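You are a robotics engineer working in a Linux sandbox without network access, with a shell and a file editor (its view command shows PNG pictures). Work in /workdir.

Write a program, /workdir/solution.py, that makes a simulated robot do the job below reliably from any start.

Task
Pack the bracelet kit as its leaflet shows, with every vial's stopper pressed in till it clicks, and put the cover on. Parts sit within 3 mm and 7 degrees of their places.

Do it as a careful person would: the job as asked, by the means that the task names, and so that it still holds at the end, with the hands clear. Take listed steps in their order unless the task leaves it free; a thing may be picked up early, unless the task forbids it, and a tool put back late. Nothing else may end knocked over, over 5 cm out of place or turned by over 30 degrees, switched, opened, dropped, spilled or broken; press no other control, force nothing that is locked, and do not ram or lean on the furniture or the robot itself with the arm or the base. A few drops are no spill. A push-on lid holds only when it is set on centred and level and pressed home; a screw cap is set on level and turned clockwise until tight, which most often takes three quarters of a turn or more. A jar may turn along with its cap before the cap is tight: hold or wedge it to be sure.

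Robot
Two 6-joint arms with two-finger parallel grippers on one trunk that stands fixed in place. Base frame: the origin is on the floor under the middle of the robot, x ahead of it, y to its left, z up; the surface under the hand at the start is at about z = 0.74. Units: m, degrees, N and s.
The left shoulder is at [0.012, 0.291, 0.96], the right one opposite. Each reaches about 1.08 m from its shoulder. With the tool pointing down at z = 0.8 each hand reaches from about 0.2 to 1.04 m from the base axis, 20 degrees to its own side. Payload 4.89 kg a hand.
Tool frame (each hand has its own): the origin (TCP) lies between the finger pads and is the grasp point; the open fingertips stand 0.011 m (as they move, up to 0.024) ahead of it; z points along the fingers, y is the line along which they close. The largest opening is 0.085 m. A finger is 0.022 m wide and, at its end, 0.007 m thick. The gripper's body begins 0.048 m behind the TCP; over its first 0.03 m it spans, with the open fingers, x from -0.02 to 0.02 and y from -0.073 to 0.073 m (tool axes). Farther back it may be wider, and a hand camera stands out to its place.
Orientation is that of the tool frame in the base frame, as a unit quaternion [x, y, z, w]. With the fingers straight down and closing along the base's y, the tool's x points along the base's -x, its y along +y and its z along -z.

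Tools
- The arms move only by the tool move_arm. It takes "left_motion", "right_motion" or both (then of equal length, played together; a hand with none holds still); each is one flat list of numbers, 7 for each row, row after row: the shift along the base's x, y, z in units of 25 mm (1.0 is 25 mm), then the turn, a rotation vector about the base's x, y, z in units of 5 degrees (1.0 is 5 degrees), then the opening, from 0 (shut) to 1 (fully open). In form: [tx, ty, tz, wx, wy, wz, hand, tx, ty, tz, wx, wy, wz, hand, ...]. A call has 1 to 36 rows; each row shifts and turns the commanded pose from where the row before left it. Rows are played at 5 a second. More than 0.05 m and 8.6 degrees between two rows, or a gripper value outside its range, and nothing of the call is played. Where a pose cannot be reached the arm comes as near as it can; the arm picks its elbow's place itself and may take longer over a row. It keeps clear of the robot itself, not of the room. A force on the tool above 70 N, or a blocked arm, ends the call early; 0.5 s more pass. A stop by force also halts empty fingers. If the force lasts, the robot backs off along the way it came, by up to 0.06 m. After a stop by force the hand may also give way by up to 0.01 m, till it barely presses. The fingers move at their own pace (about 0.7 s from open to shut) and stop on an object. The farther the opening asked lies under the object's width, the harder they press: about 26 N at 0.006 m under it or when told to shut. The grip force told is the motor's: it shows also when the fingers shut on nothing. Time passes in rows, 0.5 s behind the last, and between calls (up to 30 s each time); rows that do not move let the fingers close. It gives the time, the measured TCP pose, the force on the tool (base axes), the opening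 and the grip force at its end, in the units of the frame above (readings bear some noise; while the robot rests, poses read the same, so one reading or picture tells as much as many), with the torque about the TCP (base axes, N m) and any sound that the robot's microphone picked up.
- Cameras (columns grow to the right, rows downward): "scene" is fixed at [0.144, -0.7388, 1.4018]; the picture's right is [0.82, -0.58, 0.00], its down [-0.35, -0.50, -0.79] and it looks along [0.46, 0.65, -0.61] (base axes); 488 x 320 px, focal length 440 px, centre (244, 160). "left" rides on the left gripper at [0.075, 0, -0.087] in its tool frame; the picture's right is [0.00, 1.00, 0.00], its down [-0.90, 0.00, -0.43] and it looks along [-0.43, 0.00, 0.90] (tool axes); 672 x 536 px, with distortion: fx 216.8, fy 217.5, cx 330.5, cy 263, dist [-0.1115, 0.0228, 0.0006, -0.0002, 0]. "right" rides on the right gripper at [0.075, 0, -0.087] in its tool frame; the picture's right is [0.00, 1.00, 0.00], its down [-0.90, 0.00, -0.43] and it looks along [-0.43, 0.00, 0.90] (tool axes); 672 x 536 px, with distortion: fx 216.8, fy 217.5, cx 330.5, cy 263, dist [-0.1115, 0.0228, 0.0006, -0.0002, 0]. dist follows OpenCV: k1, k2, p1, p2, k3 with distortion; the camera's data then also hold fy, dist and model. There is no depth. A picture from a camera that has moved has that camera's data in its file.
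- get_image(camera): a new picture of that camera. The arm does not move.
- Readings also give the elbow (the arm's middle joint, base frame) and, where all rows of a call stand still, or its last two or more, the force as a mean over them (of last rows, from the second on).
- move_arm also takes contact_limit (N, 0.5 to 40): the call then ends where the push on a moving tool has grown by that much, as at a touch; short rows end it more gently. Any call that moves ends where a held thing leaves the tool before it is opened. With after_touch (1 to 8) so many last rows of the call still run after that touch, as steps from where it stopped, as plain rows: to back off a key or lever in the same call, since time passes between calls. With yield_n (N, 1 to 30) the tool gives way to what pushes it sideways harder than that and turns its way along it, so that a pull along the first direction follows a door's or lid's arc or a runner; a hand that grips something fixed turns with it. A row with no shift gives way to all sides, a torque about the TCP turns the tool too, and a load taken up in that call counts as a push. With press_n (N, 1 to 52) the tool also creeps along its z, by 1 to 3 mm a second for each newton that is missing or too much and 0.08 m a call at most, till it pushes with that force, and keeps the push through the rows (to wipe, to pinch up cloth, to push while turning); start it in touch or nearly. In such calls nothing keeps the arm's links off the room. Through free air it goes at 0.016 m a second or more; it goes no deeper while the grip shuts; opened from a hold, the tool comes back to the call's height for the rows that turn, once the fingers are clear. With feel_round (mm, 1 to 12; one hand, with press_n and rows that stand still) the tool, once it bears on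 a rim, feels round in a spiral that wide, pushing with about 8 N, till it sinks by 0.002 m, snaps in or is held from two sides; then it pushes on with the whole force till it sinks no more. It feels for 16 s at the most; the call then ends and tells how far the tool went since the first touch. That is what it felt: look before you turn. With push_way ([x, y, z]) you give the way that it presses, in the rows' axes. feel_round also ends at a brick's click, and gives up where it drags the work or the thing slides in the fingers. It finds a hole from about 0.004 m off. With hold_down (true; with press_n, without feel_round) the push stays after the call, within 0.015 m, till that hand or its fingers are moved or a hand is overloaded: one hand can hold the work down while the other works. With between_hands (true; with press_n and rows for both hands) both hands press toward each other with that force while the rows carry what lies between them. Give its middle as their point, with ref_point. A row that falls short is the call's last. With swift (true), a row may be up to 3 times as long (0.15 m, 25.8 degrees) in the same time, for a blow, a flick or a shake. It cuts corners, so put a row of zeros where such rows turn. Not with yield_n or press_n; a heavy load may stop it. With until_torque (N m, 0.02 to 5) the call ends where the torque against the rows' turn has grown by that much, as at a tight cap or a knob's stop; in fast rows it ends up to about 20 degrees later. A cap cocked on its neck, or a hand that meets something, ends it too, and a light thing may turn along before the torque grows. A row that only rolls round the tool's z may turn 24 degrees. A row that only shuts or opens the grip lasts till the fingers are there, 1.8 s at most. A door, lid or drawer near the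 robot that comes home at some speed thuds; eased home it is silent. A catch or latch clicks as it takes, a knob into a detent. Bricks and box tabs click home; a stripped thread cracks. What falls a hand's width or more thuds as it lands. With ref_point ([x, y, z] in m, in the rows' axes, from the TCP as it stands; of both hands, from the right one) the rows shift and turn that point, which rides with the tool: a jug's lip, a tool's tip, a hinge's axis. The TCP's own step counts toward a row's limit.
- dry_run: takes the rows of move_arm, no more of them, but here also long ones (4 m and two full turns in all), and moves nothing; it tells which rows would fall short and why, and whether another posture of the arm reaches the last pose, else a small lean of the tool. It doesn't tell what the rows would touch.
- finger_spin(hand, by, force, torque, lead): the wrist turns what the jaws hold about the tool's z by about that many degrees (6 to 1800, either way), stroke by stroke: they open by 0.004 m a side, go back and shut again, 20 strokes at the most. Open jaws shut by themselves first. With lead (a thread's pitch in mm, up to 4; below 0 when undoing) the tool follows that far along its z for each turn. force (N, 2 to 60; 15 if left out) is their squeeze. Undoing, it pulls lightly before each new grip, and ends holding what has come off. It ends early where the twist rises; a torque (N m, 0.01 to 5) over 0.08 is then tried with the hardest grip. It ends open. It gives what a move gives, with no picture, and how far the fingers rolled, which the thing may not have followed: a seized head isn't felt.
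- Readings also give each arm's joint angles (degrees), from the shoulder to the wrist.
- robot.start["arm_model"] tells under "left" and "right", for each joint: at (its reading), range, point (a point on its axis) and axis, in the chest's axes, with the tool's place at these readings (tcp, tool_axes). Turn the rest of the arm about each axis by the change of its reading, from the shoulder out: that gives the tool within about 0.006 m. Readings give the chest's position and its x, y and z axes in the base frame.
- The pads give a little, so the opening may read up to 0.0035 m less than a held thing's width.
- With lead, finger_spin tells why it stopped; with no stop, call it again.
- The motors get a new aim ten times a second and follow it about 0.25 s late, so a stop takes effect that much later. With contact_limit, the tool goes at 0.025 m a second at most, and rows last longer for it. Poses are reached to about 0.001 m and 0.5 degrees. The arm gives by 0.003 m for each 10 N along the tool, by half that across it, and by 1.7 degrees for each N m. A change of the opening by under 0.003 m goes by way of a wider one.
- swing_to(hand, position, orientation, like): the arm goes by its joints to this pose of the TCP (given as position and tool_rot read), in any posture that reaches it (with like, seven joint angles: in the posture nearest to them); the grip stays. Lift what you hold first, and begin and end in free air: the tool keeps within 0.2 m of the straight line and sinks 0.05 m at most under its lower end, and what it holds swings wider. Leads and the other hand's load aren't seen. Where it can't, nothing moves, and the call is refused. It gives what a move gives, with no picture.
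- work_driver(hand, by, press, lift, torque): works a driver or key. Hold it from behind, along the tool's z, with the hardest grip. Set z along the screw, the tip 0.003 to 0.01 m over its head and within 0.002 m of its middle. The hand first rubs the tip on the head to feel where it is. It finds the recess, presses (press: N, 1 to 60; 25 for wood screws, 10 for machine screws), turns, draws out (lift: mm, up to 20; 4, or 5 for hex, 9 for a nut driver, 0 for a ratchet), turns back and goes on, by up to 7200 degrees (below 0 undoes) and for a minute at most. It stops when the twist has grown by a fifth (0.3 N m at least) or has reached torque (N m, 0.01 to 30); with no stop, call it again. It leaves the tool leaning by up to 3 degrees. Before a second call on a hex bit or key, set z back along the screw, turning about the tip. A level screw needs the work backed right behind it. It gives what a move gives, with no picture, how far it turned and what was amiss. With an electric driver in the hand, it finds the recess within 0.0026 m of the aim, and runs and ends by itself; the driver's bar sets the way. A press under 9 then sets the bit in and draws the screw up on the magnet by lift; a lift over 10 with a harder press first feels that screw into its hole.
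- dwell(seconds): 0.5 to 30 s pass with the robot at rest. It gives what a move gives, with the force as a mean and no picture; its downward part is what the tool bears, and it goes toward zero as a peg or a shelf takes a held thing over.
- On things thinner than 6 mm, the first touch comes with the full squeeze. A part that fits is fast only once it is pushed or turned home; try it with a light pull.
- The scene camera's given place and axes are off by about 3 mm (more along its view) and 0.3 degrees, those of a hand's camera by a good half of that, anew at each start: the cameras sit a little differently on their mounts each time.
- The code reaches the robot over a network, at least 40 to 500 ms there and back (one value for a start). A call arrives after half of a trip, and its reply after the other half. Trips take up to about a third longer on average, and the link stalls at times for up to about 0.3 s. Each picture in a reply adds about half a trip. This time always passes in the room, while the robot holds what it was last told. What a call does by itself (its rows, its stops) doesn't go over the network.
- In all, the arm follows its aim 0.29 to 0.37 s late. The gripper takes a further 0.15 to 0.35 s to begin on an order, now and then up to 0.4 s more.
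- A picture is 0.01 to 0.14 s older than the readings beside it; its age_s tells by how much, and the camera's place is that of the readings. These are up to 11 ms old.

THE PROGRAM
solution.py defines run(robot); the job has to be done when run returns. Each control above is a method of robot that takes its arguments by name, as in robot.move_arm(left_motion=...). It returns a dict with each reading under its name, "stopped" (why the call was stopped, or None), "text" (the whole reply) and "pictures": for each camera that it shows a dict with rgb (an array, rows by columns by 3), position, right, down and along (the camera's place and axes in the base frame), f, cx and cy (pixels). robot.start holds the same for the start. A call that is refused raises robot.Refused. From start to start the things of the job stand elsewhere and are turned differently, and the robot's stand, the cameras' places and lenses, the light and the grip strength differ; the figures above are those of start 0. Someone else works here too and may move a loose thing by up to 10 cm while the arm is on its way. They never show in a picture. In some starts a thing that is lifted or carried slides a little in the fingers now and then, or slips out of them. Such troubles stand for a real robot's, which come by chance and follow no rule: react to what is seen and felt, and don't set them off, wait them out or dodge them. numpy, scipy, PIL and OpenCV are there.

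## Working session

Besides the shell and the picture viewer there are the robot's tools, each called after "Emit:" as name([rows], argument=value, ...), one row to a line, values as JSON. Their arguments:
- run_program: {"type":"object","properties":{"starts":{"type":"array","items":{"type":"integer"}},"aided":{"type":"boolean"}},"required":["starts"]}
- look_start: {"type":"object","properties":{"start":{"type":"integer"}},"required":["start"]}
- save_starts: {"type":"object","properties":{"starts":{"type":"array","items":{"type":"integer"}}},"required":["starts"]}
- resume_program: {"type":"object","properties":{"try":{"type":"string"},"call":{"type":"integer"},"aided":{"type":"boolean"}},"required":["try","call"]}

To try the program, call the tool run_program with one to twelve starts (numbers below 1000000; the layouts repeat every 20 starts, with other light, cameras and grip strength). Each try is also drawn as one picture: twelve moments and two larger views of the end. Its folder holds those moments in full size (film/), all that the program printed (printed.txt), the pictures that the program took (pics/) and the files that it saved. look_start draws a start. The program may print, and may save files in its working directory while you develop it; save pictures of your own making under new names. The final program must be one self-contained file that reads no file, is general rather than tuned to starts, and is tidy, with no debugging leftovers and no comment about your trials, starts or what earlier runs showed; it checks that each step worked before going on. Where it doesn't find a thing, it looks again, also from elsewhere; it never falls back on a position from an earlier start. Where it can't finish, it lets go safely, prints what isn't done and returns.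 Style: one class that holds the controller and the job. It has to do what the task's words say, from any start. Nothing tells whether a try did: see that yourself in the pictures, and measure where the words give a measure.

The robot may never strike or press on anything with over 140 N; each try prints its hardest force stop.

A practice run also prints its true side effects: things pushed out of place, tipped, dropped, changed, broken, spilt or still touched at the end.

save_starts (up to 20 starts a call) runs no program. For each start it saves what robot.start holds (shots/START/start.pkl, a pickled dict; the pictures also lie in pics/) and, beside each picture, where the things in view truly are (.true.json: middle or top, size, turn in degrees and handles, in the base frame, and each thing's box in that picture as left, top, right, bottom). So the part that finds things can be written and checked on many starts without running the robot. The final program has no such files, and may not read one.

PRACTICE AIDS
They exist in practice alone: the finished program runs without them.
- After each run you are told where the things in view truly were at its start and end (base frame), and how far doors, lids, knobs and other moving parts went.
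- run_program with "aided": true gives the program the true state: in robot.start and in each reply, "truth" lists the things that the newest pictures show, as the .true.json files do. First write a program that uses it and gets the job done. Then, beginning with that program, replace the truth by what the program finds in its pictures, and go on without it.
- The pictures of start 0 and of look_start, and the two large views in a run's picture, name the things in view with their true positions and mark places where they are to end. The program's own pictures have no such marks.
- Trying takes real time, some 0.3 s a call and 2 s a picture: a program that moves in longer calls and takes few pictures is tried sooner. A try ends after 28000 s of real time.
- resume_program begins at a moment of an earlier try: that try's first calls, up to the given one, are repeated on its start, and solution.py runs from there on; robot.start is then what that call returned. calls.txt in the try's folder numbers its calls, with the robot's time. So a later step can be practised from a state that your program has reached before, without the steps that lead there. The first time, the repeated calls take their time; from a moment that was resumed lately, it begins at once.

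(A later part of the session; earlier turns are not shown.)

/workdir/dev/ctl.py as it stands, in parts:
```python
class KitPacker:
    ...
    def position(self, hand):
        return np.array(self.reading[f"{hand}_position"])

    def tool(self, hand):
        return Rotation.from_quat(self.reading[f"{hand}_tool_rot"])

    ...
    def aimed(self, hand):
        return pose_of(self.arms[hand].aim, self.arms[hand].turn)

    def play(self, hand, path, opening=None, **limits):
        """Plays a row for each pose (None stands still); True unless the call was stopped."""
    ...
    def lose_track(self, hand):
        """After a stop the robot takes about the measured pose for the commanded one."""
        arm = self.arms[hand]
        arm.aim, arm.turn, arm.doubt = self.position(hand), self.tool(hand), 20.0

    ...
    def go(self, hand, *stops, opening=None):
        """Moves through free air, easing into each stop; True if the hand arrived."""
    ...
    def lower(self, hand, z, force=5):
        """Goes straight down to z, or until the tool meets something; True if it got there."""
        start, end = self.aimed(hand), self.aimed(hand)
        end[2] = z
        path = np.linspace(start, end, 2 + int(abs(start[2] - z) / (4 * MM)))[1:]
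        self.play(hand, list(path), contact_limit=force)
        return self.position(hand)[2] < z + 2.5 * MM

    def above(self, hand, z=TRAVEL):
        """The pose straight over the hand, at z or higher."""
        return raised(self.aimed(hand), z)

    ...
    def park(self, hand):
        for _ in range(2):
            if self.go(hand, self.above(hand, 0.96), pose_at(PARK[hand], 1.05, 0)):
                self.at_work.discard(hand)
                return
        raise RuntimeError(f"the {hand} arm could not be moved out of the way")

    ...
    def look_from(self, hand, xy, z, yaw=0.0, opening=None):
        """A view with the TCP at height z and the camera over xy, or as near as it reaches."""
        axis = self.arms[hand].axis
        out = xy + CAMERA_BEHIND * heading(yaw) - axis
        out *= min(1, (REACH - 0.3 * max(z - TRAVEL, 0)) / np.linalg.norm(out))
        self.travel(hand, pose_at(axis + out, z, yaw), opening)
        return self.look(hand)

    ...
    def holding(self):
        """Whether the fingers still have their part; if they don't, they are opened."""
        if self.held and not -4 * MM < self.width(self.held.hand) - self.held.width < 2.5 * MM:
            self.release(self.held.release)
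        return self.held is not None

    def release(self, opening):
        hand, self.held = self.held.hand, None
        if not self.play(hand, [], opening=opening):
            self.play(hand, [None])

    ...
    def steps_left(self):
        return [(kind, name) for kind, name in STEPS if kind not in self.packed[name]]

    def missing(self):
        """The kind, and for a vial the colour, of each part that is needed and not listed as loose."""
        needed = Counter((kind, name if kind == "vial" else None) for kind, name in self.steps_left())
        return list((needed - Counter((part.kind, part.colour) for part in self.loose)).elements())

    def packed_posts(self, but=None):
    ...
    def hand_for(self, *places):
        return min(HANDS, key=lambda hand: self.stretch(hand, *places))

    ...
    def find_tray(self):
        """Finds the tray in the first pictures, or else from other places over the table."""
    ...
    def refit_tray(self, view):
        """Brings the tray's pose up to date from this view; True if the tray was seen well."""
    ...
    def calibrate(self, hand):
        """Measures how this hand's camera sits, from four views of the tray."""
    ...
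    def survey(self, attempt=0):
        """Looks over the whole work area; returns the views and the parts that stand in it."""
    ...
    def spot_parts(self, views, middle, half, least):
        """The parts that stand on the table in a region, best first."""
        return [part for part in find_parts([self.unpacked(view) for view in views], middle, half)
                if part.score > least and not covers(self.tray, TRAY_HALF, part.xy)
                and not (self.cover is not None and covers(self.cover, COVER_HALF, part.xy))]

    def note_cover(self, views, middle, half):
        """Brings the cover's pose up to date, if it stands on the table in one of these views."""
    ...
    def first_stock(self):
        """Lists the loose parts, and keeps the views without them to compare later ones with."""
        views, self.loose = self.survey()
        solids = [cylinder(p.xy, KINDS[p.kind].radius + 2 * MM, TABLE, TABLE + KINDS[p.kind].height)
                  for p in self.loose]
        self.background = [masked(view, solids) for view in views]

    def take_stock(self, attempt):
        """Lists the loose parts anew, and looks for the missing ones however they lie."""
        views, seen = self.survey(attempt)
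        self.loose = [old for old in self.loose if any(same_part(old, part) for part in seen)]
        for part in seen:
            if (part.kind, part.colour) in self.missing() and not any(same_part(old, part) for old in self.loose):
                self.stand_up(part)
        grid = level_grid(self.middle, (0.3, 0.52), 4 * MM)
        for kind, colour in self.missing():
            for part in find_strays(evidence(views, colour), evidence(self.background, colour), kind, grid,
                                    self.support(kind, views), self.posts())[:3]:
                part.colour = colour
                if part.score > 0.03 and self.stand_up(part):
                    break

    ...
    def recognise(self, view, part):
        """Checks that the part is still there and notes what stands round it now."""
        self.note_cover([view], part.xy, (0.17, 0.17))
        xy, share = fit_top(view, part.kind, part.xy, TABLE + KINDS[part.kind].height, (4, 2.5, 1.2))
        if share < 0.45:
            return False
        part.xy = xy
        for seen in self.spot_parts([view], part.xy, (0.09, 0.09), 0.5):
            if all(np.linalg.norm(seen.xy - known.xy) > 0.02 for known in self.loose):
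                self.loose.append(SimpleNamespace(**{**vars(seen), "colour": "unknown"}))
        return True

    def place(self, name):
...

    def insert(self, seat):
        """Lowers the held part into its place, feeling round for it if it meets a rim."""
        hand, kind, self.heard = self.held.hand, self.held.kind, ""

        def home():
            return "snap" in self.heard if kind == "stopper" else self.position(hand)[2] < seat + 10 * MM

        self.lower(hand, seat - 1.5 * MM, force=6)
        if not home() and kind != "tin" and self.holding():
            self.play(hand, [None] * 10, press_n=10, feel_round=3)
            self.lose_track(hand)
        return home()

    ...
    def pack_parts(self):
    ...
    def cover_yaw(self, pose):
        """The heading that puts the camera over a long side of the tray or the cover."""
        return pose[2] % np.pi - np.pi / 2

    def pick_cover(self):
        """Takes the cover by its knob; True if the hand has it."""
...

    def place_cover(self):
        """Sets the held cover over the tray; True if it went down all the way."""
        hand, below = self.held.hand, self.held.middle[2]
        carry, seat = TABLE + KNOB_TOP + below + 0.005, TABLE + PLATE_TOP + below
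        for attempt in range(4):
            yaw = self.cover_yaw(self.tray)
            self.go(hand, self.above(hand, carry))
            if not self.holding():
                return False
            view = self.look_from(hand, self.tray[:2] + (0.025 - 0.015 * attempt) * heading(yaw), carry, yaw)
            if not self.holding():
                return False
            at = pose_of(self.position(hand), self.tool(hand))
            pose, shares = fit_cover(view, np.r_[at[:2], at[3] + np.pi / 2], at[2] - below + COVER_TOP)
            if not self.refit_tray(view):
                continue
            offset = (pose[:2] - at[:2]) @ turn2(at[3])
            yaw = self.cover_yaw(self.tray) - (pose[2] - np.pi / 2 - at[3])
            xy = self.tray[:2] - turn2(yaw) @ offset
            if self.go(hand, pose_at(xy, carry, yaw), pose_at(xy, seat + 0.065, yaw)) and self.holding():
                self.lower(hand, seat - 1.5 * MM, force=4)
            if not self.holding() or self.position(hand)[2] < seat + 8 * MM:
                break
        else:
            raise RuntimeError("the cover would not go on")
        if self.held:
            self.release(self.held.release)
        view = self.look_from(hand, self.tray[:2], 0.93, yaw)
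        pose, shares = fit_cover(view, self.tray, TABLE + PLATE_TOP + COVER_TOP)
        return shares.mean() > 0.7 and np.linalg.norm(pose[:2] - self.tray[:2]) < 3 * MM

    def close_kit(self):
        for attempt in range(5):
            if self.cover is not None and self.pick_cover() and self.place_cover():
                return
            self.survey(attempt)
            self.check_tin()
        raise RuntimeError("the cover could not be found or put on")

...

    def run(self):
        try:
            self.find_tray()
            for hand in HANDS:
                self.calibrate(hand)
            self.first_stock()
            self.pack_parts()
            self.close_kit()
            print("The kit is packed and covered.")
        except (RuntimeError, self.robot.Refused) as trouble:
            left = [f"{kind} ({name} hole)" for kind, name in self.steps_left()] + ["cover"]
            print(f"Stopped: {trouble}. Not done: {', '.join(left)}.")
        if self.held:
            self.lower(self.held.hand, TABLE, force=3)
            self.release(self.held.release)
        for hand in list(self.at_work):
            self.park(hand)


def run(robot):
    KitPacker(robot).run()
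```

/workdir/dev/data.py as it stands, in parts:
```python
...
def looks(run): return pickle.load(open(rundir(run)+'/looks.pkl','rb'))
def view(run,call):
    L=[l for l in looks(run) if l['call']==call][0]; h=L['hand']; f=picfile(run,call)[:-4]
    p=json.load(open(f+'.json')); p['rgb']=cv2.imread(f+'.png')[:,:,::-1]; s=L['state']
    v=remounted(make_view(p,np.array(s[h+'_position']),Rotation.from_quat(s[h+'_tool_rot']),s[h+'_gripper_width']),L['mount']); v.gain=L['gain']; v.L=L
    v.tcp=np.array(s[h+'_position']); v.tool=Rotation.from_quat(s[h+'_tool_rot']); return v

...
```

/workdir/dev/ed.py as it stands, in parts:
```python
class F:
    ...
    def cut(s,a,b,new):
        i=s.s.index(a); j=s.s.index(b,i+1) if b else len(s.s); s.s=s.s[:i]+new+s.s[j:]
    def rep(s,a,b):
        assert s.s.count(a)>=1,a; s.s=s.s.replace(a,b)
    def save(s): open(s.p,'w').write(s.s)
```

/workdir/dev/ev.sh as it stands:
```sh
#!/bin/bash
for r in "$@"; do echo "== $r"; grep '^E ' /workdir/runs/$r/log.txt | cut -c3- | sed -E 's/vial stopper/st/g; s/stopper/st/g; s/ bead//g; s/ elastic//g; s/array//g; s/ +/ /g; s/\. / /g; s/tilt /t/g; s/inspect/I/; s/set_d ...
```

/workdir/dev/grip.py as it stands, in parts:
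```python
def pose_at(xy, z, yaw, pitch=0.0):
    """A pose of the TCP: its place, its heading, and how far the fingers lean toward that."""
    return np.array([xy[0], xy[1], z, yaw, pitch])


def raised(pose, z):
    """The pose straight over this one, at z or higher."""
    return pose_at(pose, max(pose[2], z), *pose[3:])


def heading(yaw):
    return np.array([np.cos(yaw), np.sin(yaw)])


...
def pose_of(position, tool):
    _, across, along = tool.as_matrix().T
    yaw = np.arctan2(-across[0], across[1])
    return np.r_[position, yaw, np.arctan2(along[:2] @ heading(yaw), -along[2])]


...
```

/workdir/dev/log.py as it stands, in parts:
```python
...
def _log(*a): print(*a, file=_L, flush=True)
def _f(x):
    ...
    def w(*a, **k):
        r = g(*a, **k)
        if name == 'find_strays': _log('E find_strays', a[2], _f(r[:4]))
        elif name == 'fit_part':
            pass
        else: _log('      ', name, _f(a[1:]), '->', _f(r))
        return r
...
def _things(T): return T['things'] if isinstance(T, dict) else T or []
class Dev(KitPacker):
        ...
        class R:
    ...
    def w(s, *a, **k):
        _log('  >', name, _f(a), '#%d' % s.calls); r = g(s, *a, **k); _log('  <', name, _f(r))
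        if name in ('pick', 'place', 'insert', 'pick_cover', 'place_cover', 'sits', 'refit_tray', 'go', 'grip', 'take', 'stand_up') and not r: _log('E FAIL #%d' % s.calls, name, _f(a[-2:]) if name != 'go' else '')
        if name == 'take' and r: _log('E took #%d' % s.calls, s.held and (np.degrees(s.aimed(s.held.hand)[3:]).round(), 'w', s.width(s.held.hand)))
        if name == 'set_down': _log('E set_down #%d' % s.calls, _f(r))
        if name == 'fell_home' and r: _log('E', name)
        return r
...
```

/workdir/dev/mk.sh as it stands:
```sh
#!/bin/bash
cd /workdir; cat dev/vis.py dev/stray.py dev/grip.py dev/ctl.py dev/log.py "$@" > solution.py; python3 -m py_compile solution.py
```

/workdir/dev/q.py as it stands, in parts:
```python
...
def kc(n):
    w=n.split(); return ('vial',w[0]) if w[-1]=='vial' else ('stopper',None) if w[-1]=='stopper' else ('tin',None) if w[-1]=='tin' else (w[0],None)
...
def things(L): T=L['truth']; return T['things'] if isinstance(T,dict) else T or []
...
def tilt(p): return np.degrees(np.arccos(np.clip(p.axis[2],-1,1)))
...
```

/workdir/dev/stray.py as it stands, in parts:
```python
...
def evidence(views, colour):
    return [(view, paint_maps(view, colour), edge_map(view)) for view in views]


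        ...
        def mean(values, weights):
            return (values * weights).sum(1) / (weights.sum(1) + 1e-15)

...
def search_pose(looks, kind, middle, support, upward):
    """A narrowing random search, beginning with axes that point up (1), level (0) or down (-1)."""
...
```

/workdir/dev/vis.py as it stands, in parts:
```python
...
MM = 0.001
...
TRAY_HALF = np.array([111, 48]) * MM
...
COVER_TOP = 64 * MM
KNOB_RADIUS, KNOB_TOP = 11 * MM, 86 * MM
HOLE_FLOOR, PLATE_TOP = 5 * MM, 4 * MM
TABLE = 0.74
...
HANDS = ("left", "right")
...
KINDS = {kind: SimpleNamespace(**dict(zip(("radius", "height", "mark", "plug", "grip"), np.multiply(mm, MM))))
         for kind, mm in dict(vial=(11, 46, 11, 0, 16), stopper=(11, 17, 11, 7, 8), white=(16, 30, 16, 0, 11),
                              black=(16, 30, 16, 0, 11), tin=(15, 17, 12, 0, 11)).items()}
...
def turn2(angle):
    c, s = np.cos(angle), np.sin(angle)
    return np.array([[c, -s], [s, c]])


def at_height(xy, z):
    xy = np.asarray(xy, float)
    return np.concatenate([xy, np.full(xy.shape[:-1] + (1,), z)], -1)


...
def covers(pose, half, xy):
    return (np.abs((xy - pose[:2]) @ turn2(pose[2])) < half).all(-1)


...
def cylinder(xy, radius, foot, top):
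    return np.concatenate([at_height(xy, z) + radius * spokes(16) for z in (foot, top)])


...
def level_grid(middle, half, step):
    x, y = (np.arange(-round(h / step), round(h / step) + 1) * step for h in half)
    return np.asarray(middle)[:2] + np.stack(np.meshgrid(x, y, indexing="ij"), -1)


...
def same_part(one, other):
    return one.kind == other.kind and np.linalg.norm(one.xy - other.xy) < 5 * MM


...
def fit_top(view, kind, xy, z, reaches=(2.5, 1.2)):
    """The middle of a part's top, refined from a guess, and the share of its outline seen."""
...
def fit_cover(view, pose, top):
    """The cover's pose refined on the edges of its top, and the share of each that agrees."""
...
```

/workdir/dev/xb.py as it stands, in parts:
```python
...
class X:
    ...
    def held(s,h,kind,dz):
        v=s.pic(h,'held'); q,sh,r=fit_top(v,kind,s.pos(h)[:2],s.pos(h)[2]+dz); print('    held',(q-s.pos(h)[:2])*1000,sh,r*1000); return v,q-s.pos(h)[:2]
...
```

```bash
cd /workdir; grep -n -B3 "FAIL #436\|FAIL #463" runs/019_start11/log.txt | cut -c1-250; grep -B16 "STOP #290" runs/019_start8/log.txt | cut -c1-200; grep -B12 "STOP #387" runs/019_start8/log.txt | cut -c1-200
```

```text
1367-    #435 t1222 right [ 275.1 -456.   899.9] err [24.5 20.3 39.9] rot [ -0.12  -0.12 -45.03] yaw -0 pitch 0 F [-0.4, 0.5, -0.9] M [0.0, 0.03, 0.03] w 0.0853  
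1368-    #436 t1223 right [ 275.1 -456.   899.9] err [24.5 20.3 39.9] rot [ -0.12  -0.12 -45.03] yaw -0 pitch 0 F [-0.9, -0.9, -0.5] M [-0.02, 0.02, 0.0] w 0.0853  
1369-  < go False
1370:E FAIL #436 go 
--
1433-    #462 t1303 right [ 171.6 -239.4  900.3] err [ 3.7  3.3 40.3] rot [ 0.11 -0.23 -6.77] yaw -0 pitch 0 F [-1.2, -0.1, 0.2] M [-0.01, 0.02, -0.02] w 0.0853  
1434-    #463 t1304 right [ 171.6 -239.4  900.3] err [ 3.7  3.3 40.3] rot [ 0.11 -0.23 -6.77] yaw -0 pitch 0 F [0.6, 0.8, -0.5] M [0.02, -0.02, 0.01] w 0.0853  
1435-  < go False
1436:E FAIL #463 go 
    #285 t780 left [489.7 237.  899.6] err [-0.7  0.5 -0.4] rot [ 0.23 -0.08 -0.15] yaw 90 pitch 0 F [-0.3, 1.0, -0.3] M [-0.01, 0.02, 0.01] w 0.0852  
  < go True
  > go (left,[ 491.1  276.3  900.  -410.6  244.3],[ 491.1  276.3  802.7 -410.6  244.3]) #285
    #286 t788 left [491.2 276.3 803.4] err [ 0.1 -0.   0.6] rot [0.01 0.15 0.04] yaw -24 pitch 14 F [-0.3, -0.1, -0.3] M [-0.03, 0.02, 0.0] w 0.034  
  < go True
    #287 t791 left [491.6 276.5 767.8] err [0.5 0.2 0.1] rot [-0.13  0.06  0.03] yaw -24 pitch 14 F [0.1, -0.8, 0.1] M [0.02, -0.04, 0.02] w 0.034 {'contact_limit': 5} 
  > grip (left,{kind=stopper colour=None middle=[ 5.   0.  17.8] axis=[ 68.8   0.  997.6] width=0.0220}) #287
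    #288 t792 left [491.5 276.5 767.7] err [ 0.4  0.2 -0. ] rot [-0.13  0.06  0.03] yaw -24 pitch 14 F [-0.2, -1.4, -0.1] M [0.02, -0.02, -0.02] w 0.0215  
  < grip True
  < take True
E took #288 (array([-24.,  14.]), 'w', 0.0215)
  > set_down () #288
  > go (left,[ 491.1  276.3  900.  -410.5  244.2],[ 503.4  210.9  900.  -440.7   68.9],[ 503.4  210.9  826.6 -440.7   68.9]) #288
    #289 t797 left [503.1 211.9 826.9] err [-0.3  1.   0.3] rot [-0.27  0.13  0.14] yaw -25 pitch 4 F [-1.2, 0.2, -1.1] M [-0.01, -0.02, 0.01] w 0.0001  
  < go True
    #290 t798 left [503.  211.9 826.9] err [0. 0. 0.] rot [0. 0. 0.] yaw -25 pitch 4 F [-0.9, 0.5, -0.8] M [0.01, 0.02, -0.04] w 0.0001 {'contact_limit': 3} ['stopped in row 1 (left hand): the held th
E STOP #290 stopped in row 1 (left hand): the held thing left the tool; the commanded pose is now the measured o
  > go (left,[ 433.2  242.7  900.  1309.   488.7],[ 433.2  242.7  802.9 1309.   488.7]) #382
    #383 t1051 left [433.9 242.4 802. ] err [ 0.7 -0.3 -0.9] rot [ 0.01  0.15 -0.04] yaw 75 pitch 28 F [0.5, 0.6, 0.0] M [0.03, -0.01, 0.0] w 0.0343  
  < go True
    #384 t1054 left [432.9 242.5 768.5] err [-0.3 -0.2  0.6] rot [ 0.01  0.15 -0.04] yaw 75 pitch 28 F [0.6, -0.2, -0.3] M [0.02, 0.01, -0.04] w 0.0343 {'contact_limit': 5} 
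  > grip (left,{kind=stopper colour=None middle=[ 2.5  0.  21.8] axis=[469.5  -0.  882.9] width=0.0220}) #384
    #385 t1055 left [432.8 242.5 768.5] err [-0.4 -0.2  0.6] rot [-0.    0.17 -0.11] yaw 75 pitch 28 F [0.4, 0.7, -0.3] M [-0.02, 0.01, -0.01] w 0.0219  
  < grip True
  < take True
E took #385 (array([75., 28.]), 'w', 0.0219)
  > set_down () #385
  > go (left,[ 433.2  242.7  900.  1309.   488.7],[  364.2   207.1   900.  -1610.2 -1082.1],[  364.2   207.1   822.9 -1610.2 -1082.1]) #385
    #387 t1068 left [365.  207.7 822.5] err [0. 0. 0.] rot [0. 0. 0.] yaw -92 pitch -62 F [-0.5, -0.2, -0.6] M [0.03, 0.01, 0.0] w 0.0001  ['heard: thud', 'stopped in row 16 (left hand): the held thin
E STOP #387 stopped in row 16 (left hand): the held thing left the tool; the commanded pose is now the measured 
```

```bash
cd /workdir && W=130 dev/ev.sh 017_start4 017_start9 018_start22 018_start47 | grep -A1 -E "^I .* st .* t1[5-8][0-9]/" | cut -c1-170 | head -50; grep -c "left the tool" runs/01[3-8]*/log.txt | grep -v ":0"
```

```text
I #368  st 551 108 791.5 t180/0 s0.23 TRUE green vial [550 108 768] t0
fit  st 550 109 791.5 t180/0 s0.19 | T [30. 28] 'w' 0.0221 | D 425 128 751.0 t90/81
--
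I #420  st 510 224 791.5 t180/0 s0.21 TRUE teal vial [509 224 768] t0
fit  st 510 224 791.5 t180/0 s0.17 | T [-30. 28] 'w' 0.022 | D 425 232 751.0 t90/63
--
I #472  st 509 184 791.5 t180/0 s0.21 TRUE blue vial [508 184 768] t0
fit  st 509 185 791.5 t180/0 s0.17 | T [-60. 28] 'w' 0.0219 | D 425 188 751.0 t90/88
--
I #605  st 552 146 791.6 t180/0 s0.19 TRUE yellow vial [551 147 768] t0
fit  st 550 147 793.9 t16/179 s0.17 | T [74. -0] 'w' 0.022
--
I #636  st 509 148 791.5 t180/0 s0.18 TRUE purple vial [508 148 768] t0
fit  st 509 148 791.5 t180/-180 s0.17 | T [60. 28] 'w' 0.022
--
I #681  st 552 146 791.6 t180/0 s0.19 TRUE orange vial [552 184 768] t0
fit  st 554 166 793.3 t53/94 s0.05
--
I #693  st 509 148 791.5 t180/0 s0.18 TRUE pink vial [508 109 768] t0
fit  st 486 146 797.7 t52/151 s0.02
--
I #885  st 565 224 808.5 t180/0 s0.21 TRUE None
fit  st 562 224 808.5 t180/-180 s0.19 | T [-30. 28] 'w' 0.0217 | D 455 278 751.0 t90/-140
--
I #221  st 529 138 747.9 t180/-180 s0.34 TRUE st [529 138 748] t180 | T [60. 0] 'w' 0.0222 | D 478 132 748.5 t180/-15
I #240  st 477 131 747.9 t180/0 s0.29 TRUE st [477 132 748] t180 | T [0. 0] 'w' 0.0221 | D 478 132 748.5 t180/-2
I #259  st 477 132 748.8 t173/-13 s0.31 TRUE st [478 133 748] t180 | T [-13. 0] 'w' 0.0215 | D 478 132 748.5 t180/-37
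I #278  st 478 132 747.9 t180/0 s0.29 TRUE None | T [ 0. -0] 'w' 0.022 | D 478 132 748.5 t180/36
I #297  st 477 132 748.6 t180/-0 s0.28 TRUE st [478 132 748] t180 | T [ 0. -0] 'w' 0.0219 | D 478 132 748.5 t180/-2
I #316  st 478 131 748.3 t180/0 s0.28 TRUE None | T [ 0. -0] 'w' 0.0217 | D 478 132 748.5 t180/-2
FAIL #323 stand_up  st 529 136 749.6 t0/0
--
I #353  st 477 131 748.0 t180/0 s0.33 TRUE st [477 132 748] t180 | T [ 0. -0] 'w' 0.0219 | D 478 132 748.5 t180/-2
I #372  st 478 131 748.1 t177/26 s0.30 TRUE st [478 131 748] t180 | T [26. -0] 'w' 0.0216 | D 478 132 748.5 t180/-33
I #391  st 478 130 748.5 t180/-180 s0.29 TRUE None | T [-0. 0] 'w' 0.022 | D 478 132 748.5 t180/-2
I #410  st 478 131 748.3 t180/180 s0.28 TRUE None | T [ 0. -0] 'w' 0.0215 | D 478 132 748.5 t180/-2
I #429  st 476 132 748.1 t177/42 s0.31 TRUE None | T [42. -0] 'w' 0.0218 | D 478 132 748.5 t180/-36
I #448  st 478 132 748.3 t176/39 s0.29 TRUE st [478 133 748] t180 | T [39. 0] 'w' 0.0222 | D 478 132 748.5 t180/-34
FAIL #455 stand_up  st 476 132 748.0 t180/0 s0.30
--
I #480  st 478 131 748.2 t180/-180 s0.27 TRUE st [478 131 748] t180 | T [-0. -0] 'w' 0.0215 | D 478 132 748.5 t180/-2
I #499  st 479 131 748.8 t173/-13 s0.29 TRUE st [479 132 748] t180 | T [-13. 0] 'w' 0.0218 | D 478 132 748.5 t180/-30
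I #518  st 477 132 748.1 t180/0 s0.27 TRUE st [478 132 748] t180 | T [ 0. -0] 'w' 0.0222 | D 478 132 748.5 t180/-2
I #537  st 477 132 748.2 t180/0 s0.29 TRUE st [477 132 748] t180 | T [ 0. -0] 'w' 0.0219 | D 478 132 748.5 t180/-2
I #556  st 478 131 748.2 t180/0 s0.31 TRUE None | T [ 0. -0] 'w' 0.0219 | D 478 132 748.5 t180/-2
I #575  st 477 133 748.2 t180/-180 s0.31 TRUE st [477 134 748] t180 | T [ 0. -0] 'w' 0.0219 | D 478 132 748.5 t180/-2
FAIL #582 stand_up  st 478 130 746.5 t0/0
--
I #612  st 476 132 748.5 t180/0 s0.31 TRUE st [476 132 748] t180 | T [ 0. -0] 'w' 0.0216 | D 478 132 748.5 t180/36
I #631  st 478 131 748.7 t180/0 s0.28 TRUE st [479 132 748] t180 | T [0. 0] 'w' 0.0219 | D 478 132 748.5 t180/-2
runs/013_start11/log.txt:1
runs/013_start8/log.txt:1
runs/014_start13/log.txt:1
runs/014_start15/log.txt:1
runs/017_start4/log.txt:2
```

```bash
cd /workdir && cat dev/ed.py && python3 - <<'E'
import sys; sys.path.insert(0,'dev')
from ed import F
f=F('dev/ctl.py')
f.rep('''    def missing(self):
        """The kind, and for a vial the colour, of each part that is needed and not listed as loose."""
        needed = Counter((kind, name if kind == "vial" else None) for kind, name in self.steps_left())
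        return list((needed - Counter((part.kind, part.colour) for part in self.loose)).elements())
''','''    def needed(self):
        """The kind, and for a vial the colour, of each part that is still to be packed."""
        return Counter((kind, name if kind == "vial" else None) for kind, name in self.steps_left())

    def missing(self):
        """The needed parts that are not listed as loose."""
        return list((self.needed() - Counter((part.kind, part.colour) for part in self.loose)).elements())
''')
f.rep('''                if part.score > least and not covers(self.tray, TRAY_HALF, part.xy)
''','''                if part.score > least - 0.1 * (part.kind == "vial") and not covers(self.tray, TRAY_HALF, part.xy)
''')
f.rep('''        views, self.loose = self.survey()
        solids = [cylinder(p.xy, KINDS[p.kind].radius + 2 * MM, TABLE, TABLE + KINDS[p.kind].height)
                  for p in self.loose]
''','''        views, seen = self.survey()
        self.loose = list(seen)
        for attempt in (1, 2):
            if self.missing():
                self.take_stock(attempt)
        solids = [cylinder(p.xy, KINDS[p.kind].radius + 2 * MM, TABLE, TABLE + KINDS[p.kind].height)
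                  for p in seen + self.loose]
''')
f.rep('''        self.loose = [old for old in self.loose if any(same_part(old, part) for part in seen)]
''','''        self.loose = [old for old in self.loose
                      if (old.kind, old.colour) in self.needed() and any(same_part(old, part) for part in seen)]
''')
f.rep("grid = level_grid(self.middle, (0.3, 0.52), 4 * MM)","grid = level_grid(self.middle + (0.03, 0), (0.27, 0.52), 4 * MM)")
f.rep('''        if share < 0.45:
            return False
        part.xy = xy
''','''        if share < 0.45:
            whole = search_pose(evidence([view], part.colour), part.kind, at_height(part.xy, part.z),
                                lambda places: np.full((2, len(places)), TABLE), 1)
            if whole.score < 0.25 or not same_part(whole, part):
                return False
            xy = whole.xy
        part.xy = xy
''')
f.save()
E
cd dev && cat > q7.py <<'E'
from q import *
import glob,os
sup=lambda p: np.full((2,len(p)),TABLE)
for run,call,xy in (('019_start8',656,(.591,-.132)),('019_start15',660,(.7466,-.132))):
    v=view(run,call); w=search_pose(evidence([v],None),'black',np.r_[xy,.755],sup,1); print(w.xy*1000,w.score,tilt(w))
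for run in '014_start12 014_start14 014_start16 014_start17 014_start18 014_start19 014_start2 014_start3 013_start10'.split():
    L=[l for l in looks(run) if l['who']=='pick' and l['state'][l['hand']+'_position'][2]>.88]; out=run[9:]
    for l in L:
        v=view(run,l['call'])
        for t in things(l):
            if t['name'].split()[0] in('black','white','clasp') and np.linalg.norm(t['centre'][:2]-v.origin[:2])<.06:
                k=kc(t['name'])[0]; c=np.array(t['centre']); w=search_pose(evidence([v],None),k,c,sup,1); xy,sh=fit_top(v,k,c[:2],TABLE+KINDS[k].height,(4,2.5,1.2))
                out+=' | %s sh %.2f d %.1f sc %.2f d %.1f'%(k,sh,np.linalg.norm(xy-c[:2])*1e3,w.score,np.linalg.norm(w.xy-c[:2])*1e3)
    print(out)
E
python3 q7.py
```

```text
class F:
    def __init__(s,p): s.p=p; s.s=open(p).read()
    def cut(s,a,b,new):
        i=s.s.index(a); j=s.s.index(b,i+1) if b else len(s.s); s.s=s.s[:i]+new+s.s[j:]
    def rep(s,a,b):
        assert s.s.count(a)>=1,a; s.s=s.s.replace(a,b)
    def save(s): open(s.p,'w').write(s.s)
[ 590.848 -132.623] 0.41457914215375147 8.105905232268167e-05
[ 746.76  -131.886] 0.4325862223044055 8.105905232268167e-05
12 | black sh 0.73 d 0.9 sc 0.10 d 7.3 | white sh 0.83 d 0.5 sc 0.59 d 0.6 | black sh 0.77 d 1.4 sc 0.55 d 1.3 | tin sh 0.98 d 1.4 sc 0.28 d 1.5
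14 | black sh 0.54 d 1.8 sc 0.39 d 0.9 | white sh 0.75 d 1.3 sc 0.57 d 1.4 | black sh 0.46 d 0.3 sc 0.42 d 0.8 | black sh 0.52 d 0.1 sc 0.41 d 0.8 | tin sh 0.98 d 0.6 sc 0.30 d 1.7
16 | white sh 0.94 d 0.7 sc 0.45 d 0.5 | white sh 0.83 d 0.4 sc 0.53 d 0.4 | black sh 0.77 d 1.8 sc 0.49 d 1.7 | tin sh 1.00 d 0.5 sc 0.28 d 0.5
17 | black sh 0.75 d 0.9 sc 0.13 d 14.4 | white sh 0.88 d 0.6 sc 0.55 d 0.6 | black sh 0.29 d 0.5 sc 0.44 d 1.4 | tin sh 0.94 d 0.2 sc 0.29 d 0.7
18 | black sh 0.71 d 0.5 sc 0.13 d 8.2 | white sh 0.77 d 0.9 sc 0.51 d 0.9 | black sh 0.75 d 0.8 sc 0.55 d 0.5 | tin sh 0.96 d 0.9 sc 0.26 d 3.0
19 | white sh 0.85 d 0.5 sc 0.51 d 0.2 | white sh 0.75 d 0.5 sc 0.55 d 0.5 | black sh 0.73 d 1.2 sc 0.57 d 1.3 | tin sh 0.98 d 0.7 sc 0.34 d 1.7
2 | white sh 0.83 d 1.2 sc 0.61 d 1.1 | black sh 0.79 d 1.2 sc 0.53 d 1.3 | tin sh 0.96 d 0.9 sc 0.29 d 1.5
3 | black sh 0.65 d 0.7 sc 0.47 d 1.2 | white sh 0.92 d 0.8 sc 0.61 d 1.0 | black sh 0.71 d 1.7 sc 0.50 d 1.7 | tin sh 0.96 d 1.1 sc 0.30 d 1.5
10 | black sh 0.81 d 0.8 sc 0.20 d 1.1 | tin sh 1.00 d 0.1 sc 0.29 d 1.6 | tin sh 0.94 d 0.2 sc 0.29 d 3.2 | tin sh 1.00 d 0.2 sc 0.32 d 3.3 | white sh 0.77 d 0.6 sc 0.55 d 0.6
```

```bash
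cd /workdir && cat > dev/covx.py <<'E'
def _run(s):
    s.find_tray(); hand = s.hand_for(s.tray[:2]); s.calibrate(hand)
    for _ in range(3):
        s.note_cover([s.look_from(hand, s.middle + (0.08, 0), 1.0)], s.middle, (0.3, 0.4))
        s.hand_for = lambda *a: hand
        if s.pick_cover(): break
    below = s.held.middle[2]; carry, seat = TABLE + KNOB_TOP + below + 0.005, TABLE + PLATE_TOP + below
    for dx, dy, da in ((2.5,0,0),(-2.5,0,0),(0,2.5,0),(0,-2.5,0),(2,2,0),(-2,2,0),(0,0,1.0),(1,0,-1.0),(0,0,0)):
        yaw = s.cover_yaw(s.tray); s.go(hand, s.above(hand, carry))
        view = s.look_from(hand, s.tray[:2] + 0.025 * heading(yaw), carry, yaw)
        at = pose_of(s.position(hand), s.tool(hand)); old = s.tray.copy()
        pose, shares = fit_cover(view, np.r_[at[:2], at[3] + np.pi / 2], at[2] - below + COVER_TOP)
        s.refit_tray(view); offset = (pose[:2] - at[:2]) @ turn2(at[3]) * (1, 0)
        T = [t for t in _things(s.truth) if 'cover' in t['name']][0]
        _log('E try', dx, dy, da, 'tray moved', _f(s.tray - old), 'offset', _f(offset), 'ang %.2f' % np.degrees(pose[2] - np.pi / 2 - at[3]), 'true', _f(s.tool(hand).inv().apply(np.array(T['centre']) - s.position(hand))), T['tilt'])
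        yaw = s.cover_yaw(s.tray) - (pose[2] - np.pi / 2 - at[3])
        xy = s.tray[:2] + turn2(yaw) @ (np.array([dx, dy]) * MM - offset); yaw += np.radians(da)
        s.go(hand, pose_at(xy, carry, yaw), pose_at(xy, seat + 0.03, yaw)); s.lower(hand, seat - 1.5 * MM, force=4)
        rel = lambda: _f(np.r_[(s.position(hand)[:2] - s.tray[:2]) @ turn2(yaw) + offset, s.position(hand)[2] - seat])
        _log('E   down', rel())
        if s.position(hand)[2] > seat + 8 * MM:
            s.play(hand, [None] * 8, press_n=3); R = s.reading
            _log('E   press', rel(), 'F', np.round(Rotation.from_euler('z', -yaw).apply(R[hand + '_force']), 1), 'M', np.round(Rotation.from_euler('z', -yaw).apply(R[hand + '_moment']), 2))
            s.play(hand, [None] * 10, press_n=6, feel_round=3); s.lose_track(hand)
            _log('E   feel', rel(), [l[:200] for l in s.reading['text'].split('\n') if not l.startswith(('left', 'right', 'chest', 't:'))])
    s.release(s.held.release); s.park(hand)
Dev.run = _run
E
dev/mk.sh dev/covx.py
```

```text
(no output)
```

Emit:
run_program(starts=[2], aided=true)

```text
start 2: the program ran to its end; ended at 263 s after 82 calls; force stops 0; side effects: none; picture: runs/020_start2/film.png
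truly, at the start (base frame, m): kit tray middle [0.63, 0.044, 0.75], turned -92.0 degrees; red bead vial middle [0.542, -0.18, 0.763], turned -167.0 degrees; orange bead vial middle [0.616, 0.215, 0.763], turned -6.0 degrees; yellow bead vial middle [0.485, -0.124, 0.763], turned -162.0 degrees; green bead vial middle [0.73, 0.296, 0.763], turned -153.0 degrees; teal bead vial middle [0.57, 0.301, 0.763], turned -130.0 degrees; blue bead vial middle [0.466, 0.019, 0.763], turned -101.0 degrees; purple bead vial middle [0.535, 0.167, 0.763], turned 163.0 degrees; pink bead vial middle [0.652, -0.2, 0.763], turned 118.0 degrees; black elastic reel middle [0.546, -0.243, 0.755], turned -11.0 degrees; white elastic reel middle [0.521, 0.076, 0.755], turned -164.0 degrees; clasp tin middle [0.685, 0.212, 0.748], turned -103.0 degrees; kit cover middle [0.755, 0.033, 0.783], turned -88.0 degrees; vial stopper middle [0.453, -0.047, 0.748], turned -136.0 degrees; vial stopper middle [0.529, -0.069, 0.748], turned -179.0 degrees; vial stopper middle [0.467, 0.23, 0.748], turned 178.0 degrees
truly, at the end (base frame, m): kit tray middle [0.62, 0.046, 0.75], turned -99.0 degrees; red bead vial middle [0.542, -0.18, 0.763], turned -167.0 degrees; orange bead vial middle [0.616, 0.215, 0.763], turned -6.0 degrees; yellow bead vial middle [0.485, -0.124, 0.763], turned -162.0 degrees; green bead vial middle [0.73, 0.296, 0.763], turned -153.0 degrees; teal bead vial middle [0.57, 0.301, 0.763], turned -130.0 degrees; blue bead vial middle [0.466, 0.019, 0.763], turned -101.0 degrees; purple bead vial middle [0.535, 0.167, 0.763], turned 163.0 degrees; pink bead vial middle [0.652, -0.2, 0.763], turned 118.0 degrees; black elastic reel middle [0.546, -0.243, 0.755], turned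 -11.0 degrees; white elastic reel middle [0.521, 0.076, 0.755], turned -164.0 degrees; clasp tin middle [0.685, 0.212, 0.748], turned -103.0 degrees; kit cover middle [0.624, 0.045, 0.803], turned -108.0 degrees; vial stopper middle [0.453, -0.047, 0.748], turned -136.0 degrees; vial stopper middle [0.529, -0.069, 0.748], turned -179.0 degrees; vial stopper middle [0.467, 0.23, 0.748], turned 178.0 degrees
```

```bash
cd /workdir && grep "^E" runs/020_start2/log.txt | cut -c1-330 | grep -v "^E STOP"; tail -5 runs/020_start2/log.txt | cut -c1-200
```

```text
E try 2.5 0 0 tray moved [-0.3  0.1  0.5] offset [-0.2  0. ] ang -0.05 true [-0.1  0.2 49.4] 0
E   down [ 2.9 -0.4 15.3]
E   press [ 2.5 -0.1  5.7] F [-0.2 -0.  -0.6] M [-0.03 -0.01  0.01]
E   feel [-1.2 -0.4 -0.1] ['the left tool went since the first touch: [-0.0037, 0.0, -0.0028]']
E try -2.5 0 0 tray moved [-1.1  0.3 -6.7] offset [-0.  0.] ang -0.74 true [-0.5  0.  48.5] 0
E   down [-2.2 -0.3 15.1]
E   press [-2.6 -0.3  5.5] F [-0.3 -0.4 -1. ] M [ 0.05 -0.01  0.  ]
E   feel [ 1.3  0.3 -1. ] ['the left tool went since the first touch: [0.0027, 0.0006, -0.0021]']
E try 0 2.5 0 tray moved [  0.6  -0.4 -28.3] offset [0.4 0. ] ang -2.08 true [-0.7  0.  48.1] 1
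E   down [ 0.3  2.1 -0.3]
E try 0 -2.5 0 tray moved [0.1 0.6 1.2] offset [ 0.3 -0. ] ang -1.80 true [ 0.5 -0.2 46.9] 1
E   down [ 0.1 -2.2 -0.7]
E try 2 2 0 tray moved [-0.2 -1.3 -1.6] offset [ 0.5 -0. ] ang -2.32 true [-0.2  0.8 47.2] 1
E   down [ 3.  2. 14.]
E   press [ 2.7  2.1 14. ] F [0.1 1.2 2.6] M [-0.14 -0.06 -0.03]
E   feel [ 3.1  2.9 -2.3] ['the left tool went since the first touch: [0.0006, 0.0007, -0.0164]', 'stopped in row 10 (left hand): it sank and bears again, or is held from two sides; the commanded pose is now the measured one']
E try -2 2 0 tray moved [  1.8   1.4 -23. ] offset [ 0.1 -0. ] ang -2.55 true [-0.2 -1.2 46.4] 2
E   down [-2.   1.6 -1. ]
E try 0 0 1.0 tray moved [-2.3  0.3 -8. ] offset [-0.1 -0. ] ang -2.83 true [ 0.3 -1.  46.2] 1
E   down [ 0.7 -0.8 12.8]
E   press [-0.4 -0.3  3.3] F [ 0.1 -0.7 -0.7] M [0.04 0.05 0.  ]
E   feel [ 2.5  0.6 -3.8] ['the left tool went since the first touch: [0.0028, 0.0009, -0.0011]']
E try 1 0 -1.0 tray moved [  2.   -0.2 -24.6] offset [-3.6 -0. ] ang -5.18 true [ 0.4  0.1 45. ] 0
E   down [ 1.2  0.1 11.1]
E   press [ 1.6  0.2 10.5] F [0.4 0.2 2.6] M [-0.    0.07  0.01]
E   feel [ 2.1 -0.3  4.9] ['the left tool went since the first touch: [0.0005, -0.0004, -0.0057]']
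E try 0 0 0 tray moved [-10.5   1.3 -24.4] offset [-8.5 -0. ] ang 1.42 true [ 3.9 -0.3 46.6] 7
E   down [-0.7 -0.3 16.6]
E   press [-1.2  0.2 14.9] F [-1.2  0.6  3.9] M [-0.   -0.03 -0.03]
E   feel [-4.3 -0.4 12.8] ['the left tool went since the first touch: [-0.0032, 0.0001, -0.0024]']
E end feels 6 calls 82 pics 18 t 262.8 cpu 11
  > go (left,[ 624.3   44.8  960.  -194.4    4.4],[ 450.  520. 1050.    0.    0.]) #80
    #81 t261 left [ 450.8  521.  1048. ] err [ 0.8  1.  -2. ] rot [-0.23  0.34  0.92] yaw -0 pitch 0 F [-0.1, -0.2, 0.6] M [-0.01, 0.0, 0.04] w 0.0385  
    #82 t263 left [ 449.6  519.7 1049.8] err [-0.4 -0.3 -0.2] rot [0.23 0.   0.  ] yaw -0 pitch 0 F [-0.4, 0.5, -0.5] M [0.0, 0.02, 0.01] w 0.0385  
  < go True
E end feels 6 calls 82 pics 18 t 262.8 cpu 11
```

```bash
cd /workdir && python3 - <<'E'
import sys; sys.path.insert(0,'dev')
from ed import F
f=F('dev/ctl.py')
f.cut('    def place_cover(self):','    def close_kit(self):','''    def place_cover(self):
        """Sets the held cover over the tray, or else back on the table; True if it is home."""
        hand, below = self.held.hand, self.held.middle[2]
        carry, seat = TABLE + KNOB_TOP + below + 0.005, TABLE + PLATE_TOP + below
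        picked, home = self.aimed(hand), False
        self.go(hand, self.above(hand, carry))
        for beyond in (0.025, 0.01, -0.005):
            yaw = self.cover_yaw(self.tray)
            if not self.holding():
                return False
            view = self.look_from(hand, self.tray[:2] + beyond * heading(yaw), carry, yaw)
            if self.holding() and self.refit_tray(view):
                # The fingers centre the knob between them; the picture tells the rest.
                at = pose_of(self.position(hand), self.tool(hand))
                pose, _ = fit_cover(view, np.r_[at[:2], at[3] + np.pi / 2], at[2] - below + COVER_TOP)
                yaw = self.cover_yaw(self.tray) - (pose[2] - np.pi / 2 - at[3])
                xy = self.tray[:2] - (pose[:2] - at[:2]) @ heading(at[3]) * heading(yaw)
                home = (self.go(hand, pose_at(xy, carry, yaw), pose_at(xy, seat + 0.065, yaw))
                        and self.holding() and self.insert(seat, 5 * MM))
                break
        if self.holding() and not home:
            self.go(hand, self.above(hand, carry), raised(picked, carry), raised(picked, picked[2] + 0.03))
            self.lower(hand, picked[2] - 5 * MM, force=3)
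        if self.holding():
            self.release(self.held.release)
        return self.covered(hand)

    def covered(self, hand):
        """Whether the cover shows level and all the way down over the tray."""
        view = self.look_from(hand, self.tray[:2], 0.93, self.cover_yaw(self.tray))
        pose, shares = fit_cover(view, self.tray, TABLE + PLATE_TOP + COVER_TOP)
        return shares.mean() > 0.7 and np.linalg.norm(pose[:2] - self.tray[:2]) < 5 * MM

''')
f.rep('''    def insert(self, seat):''','''    def insert(self, seat, slack=10 * MM):''')
f.rep("self.position(hand)[2] < seat + 10 * MM","self.position(hand)[2] < seat + slack")
f.rep("press_n=10, feel_round=3)","press_n=6 if kind == \"cover\" else 10, feel_round=3)")
f.cut('    def run(self):','def run(robot):','''    def run(self):
        try:
            self.find_tray()
            for hand in HANDS:
                self.calibrate(hand)
            self.first_stock()
            self.pack_parts()
            self.close_kit()
            print("The kit is packed and covered.")
        except (RuntimeError, self.robot.Refused) as trouble:
            left = [f"{kind} ({name} hole)" for kind, name in self.steps_left()] + ["cover"]
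            print(f"Stopped: {trouble}. Not done: {', '.join(left)}.")
        try:
            if self.held:
                self.lower(self.held.hand, TABLE, force=3)
                self.release(self.held.release)
            for hand in list(self.at_work):
                self.park(hand)
        except (RuntimeError, self.robot.Refused) as trouble:
            print(f"The hands may not be clear: {trouble}.")


''')
f.save()
E
dev/mk.sh
```

```text
(no output)
```

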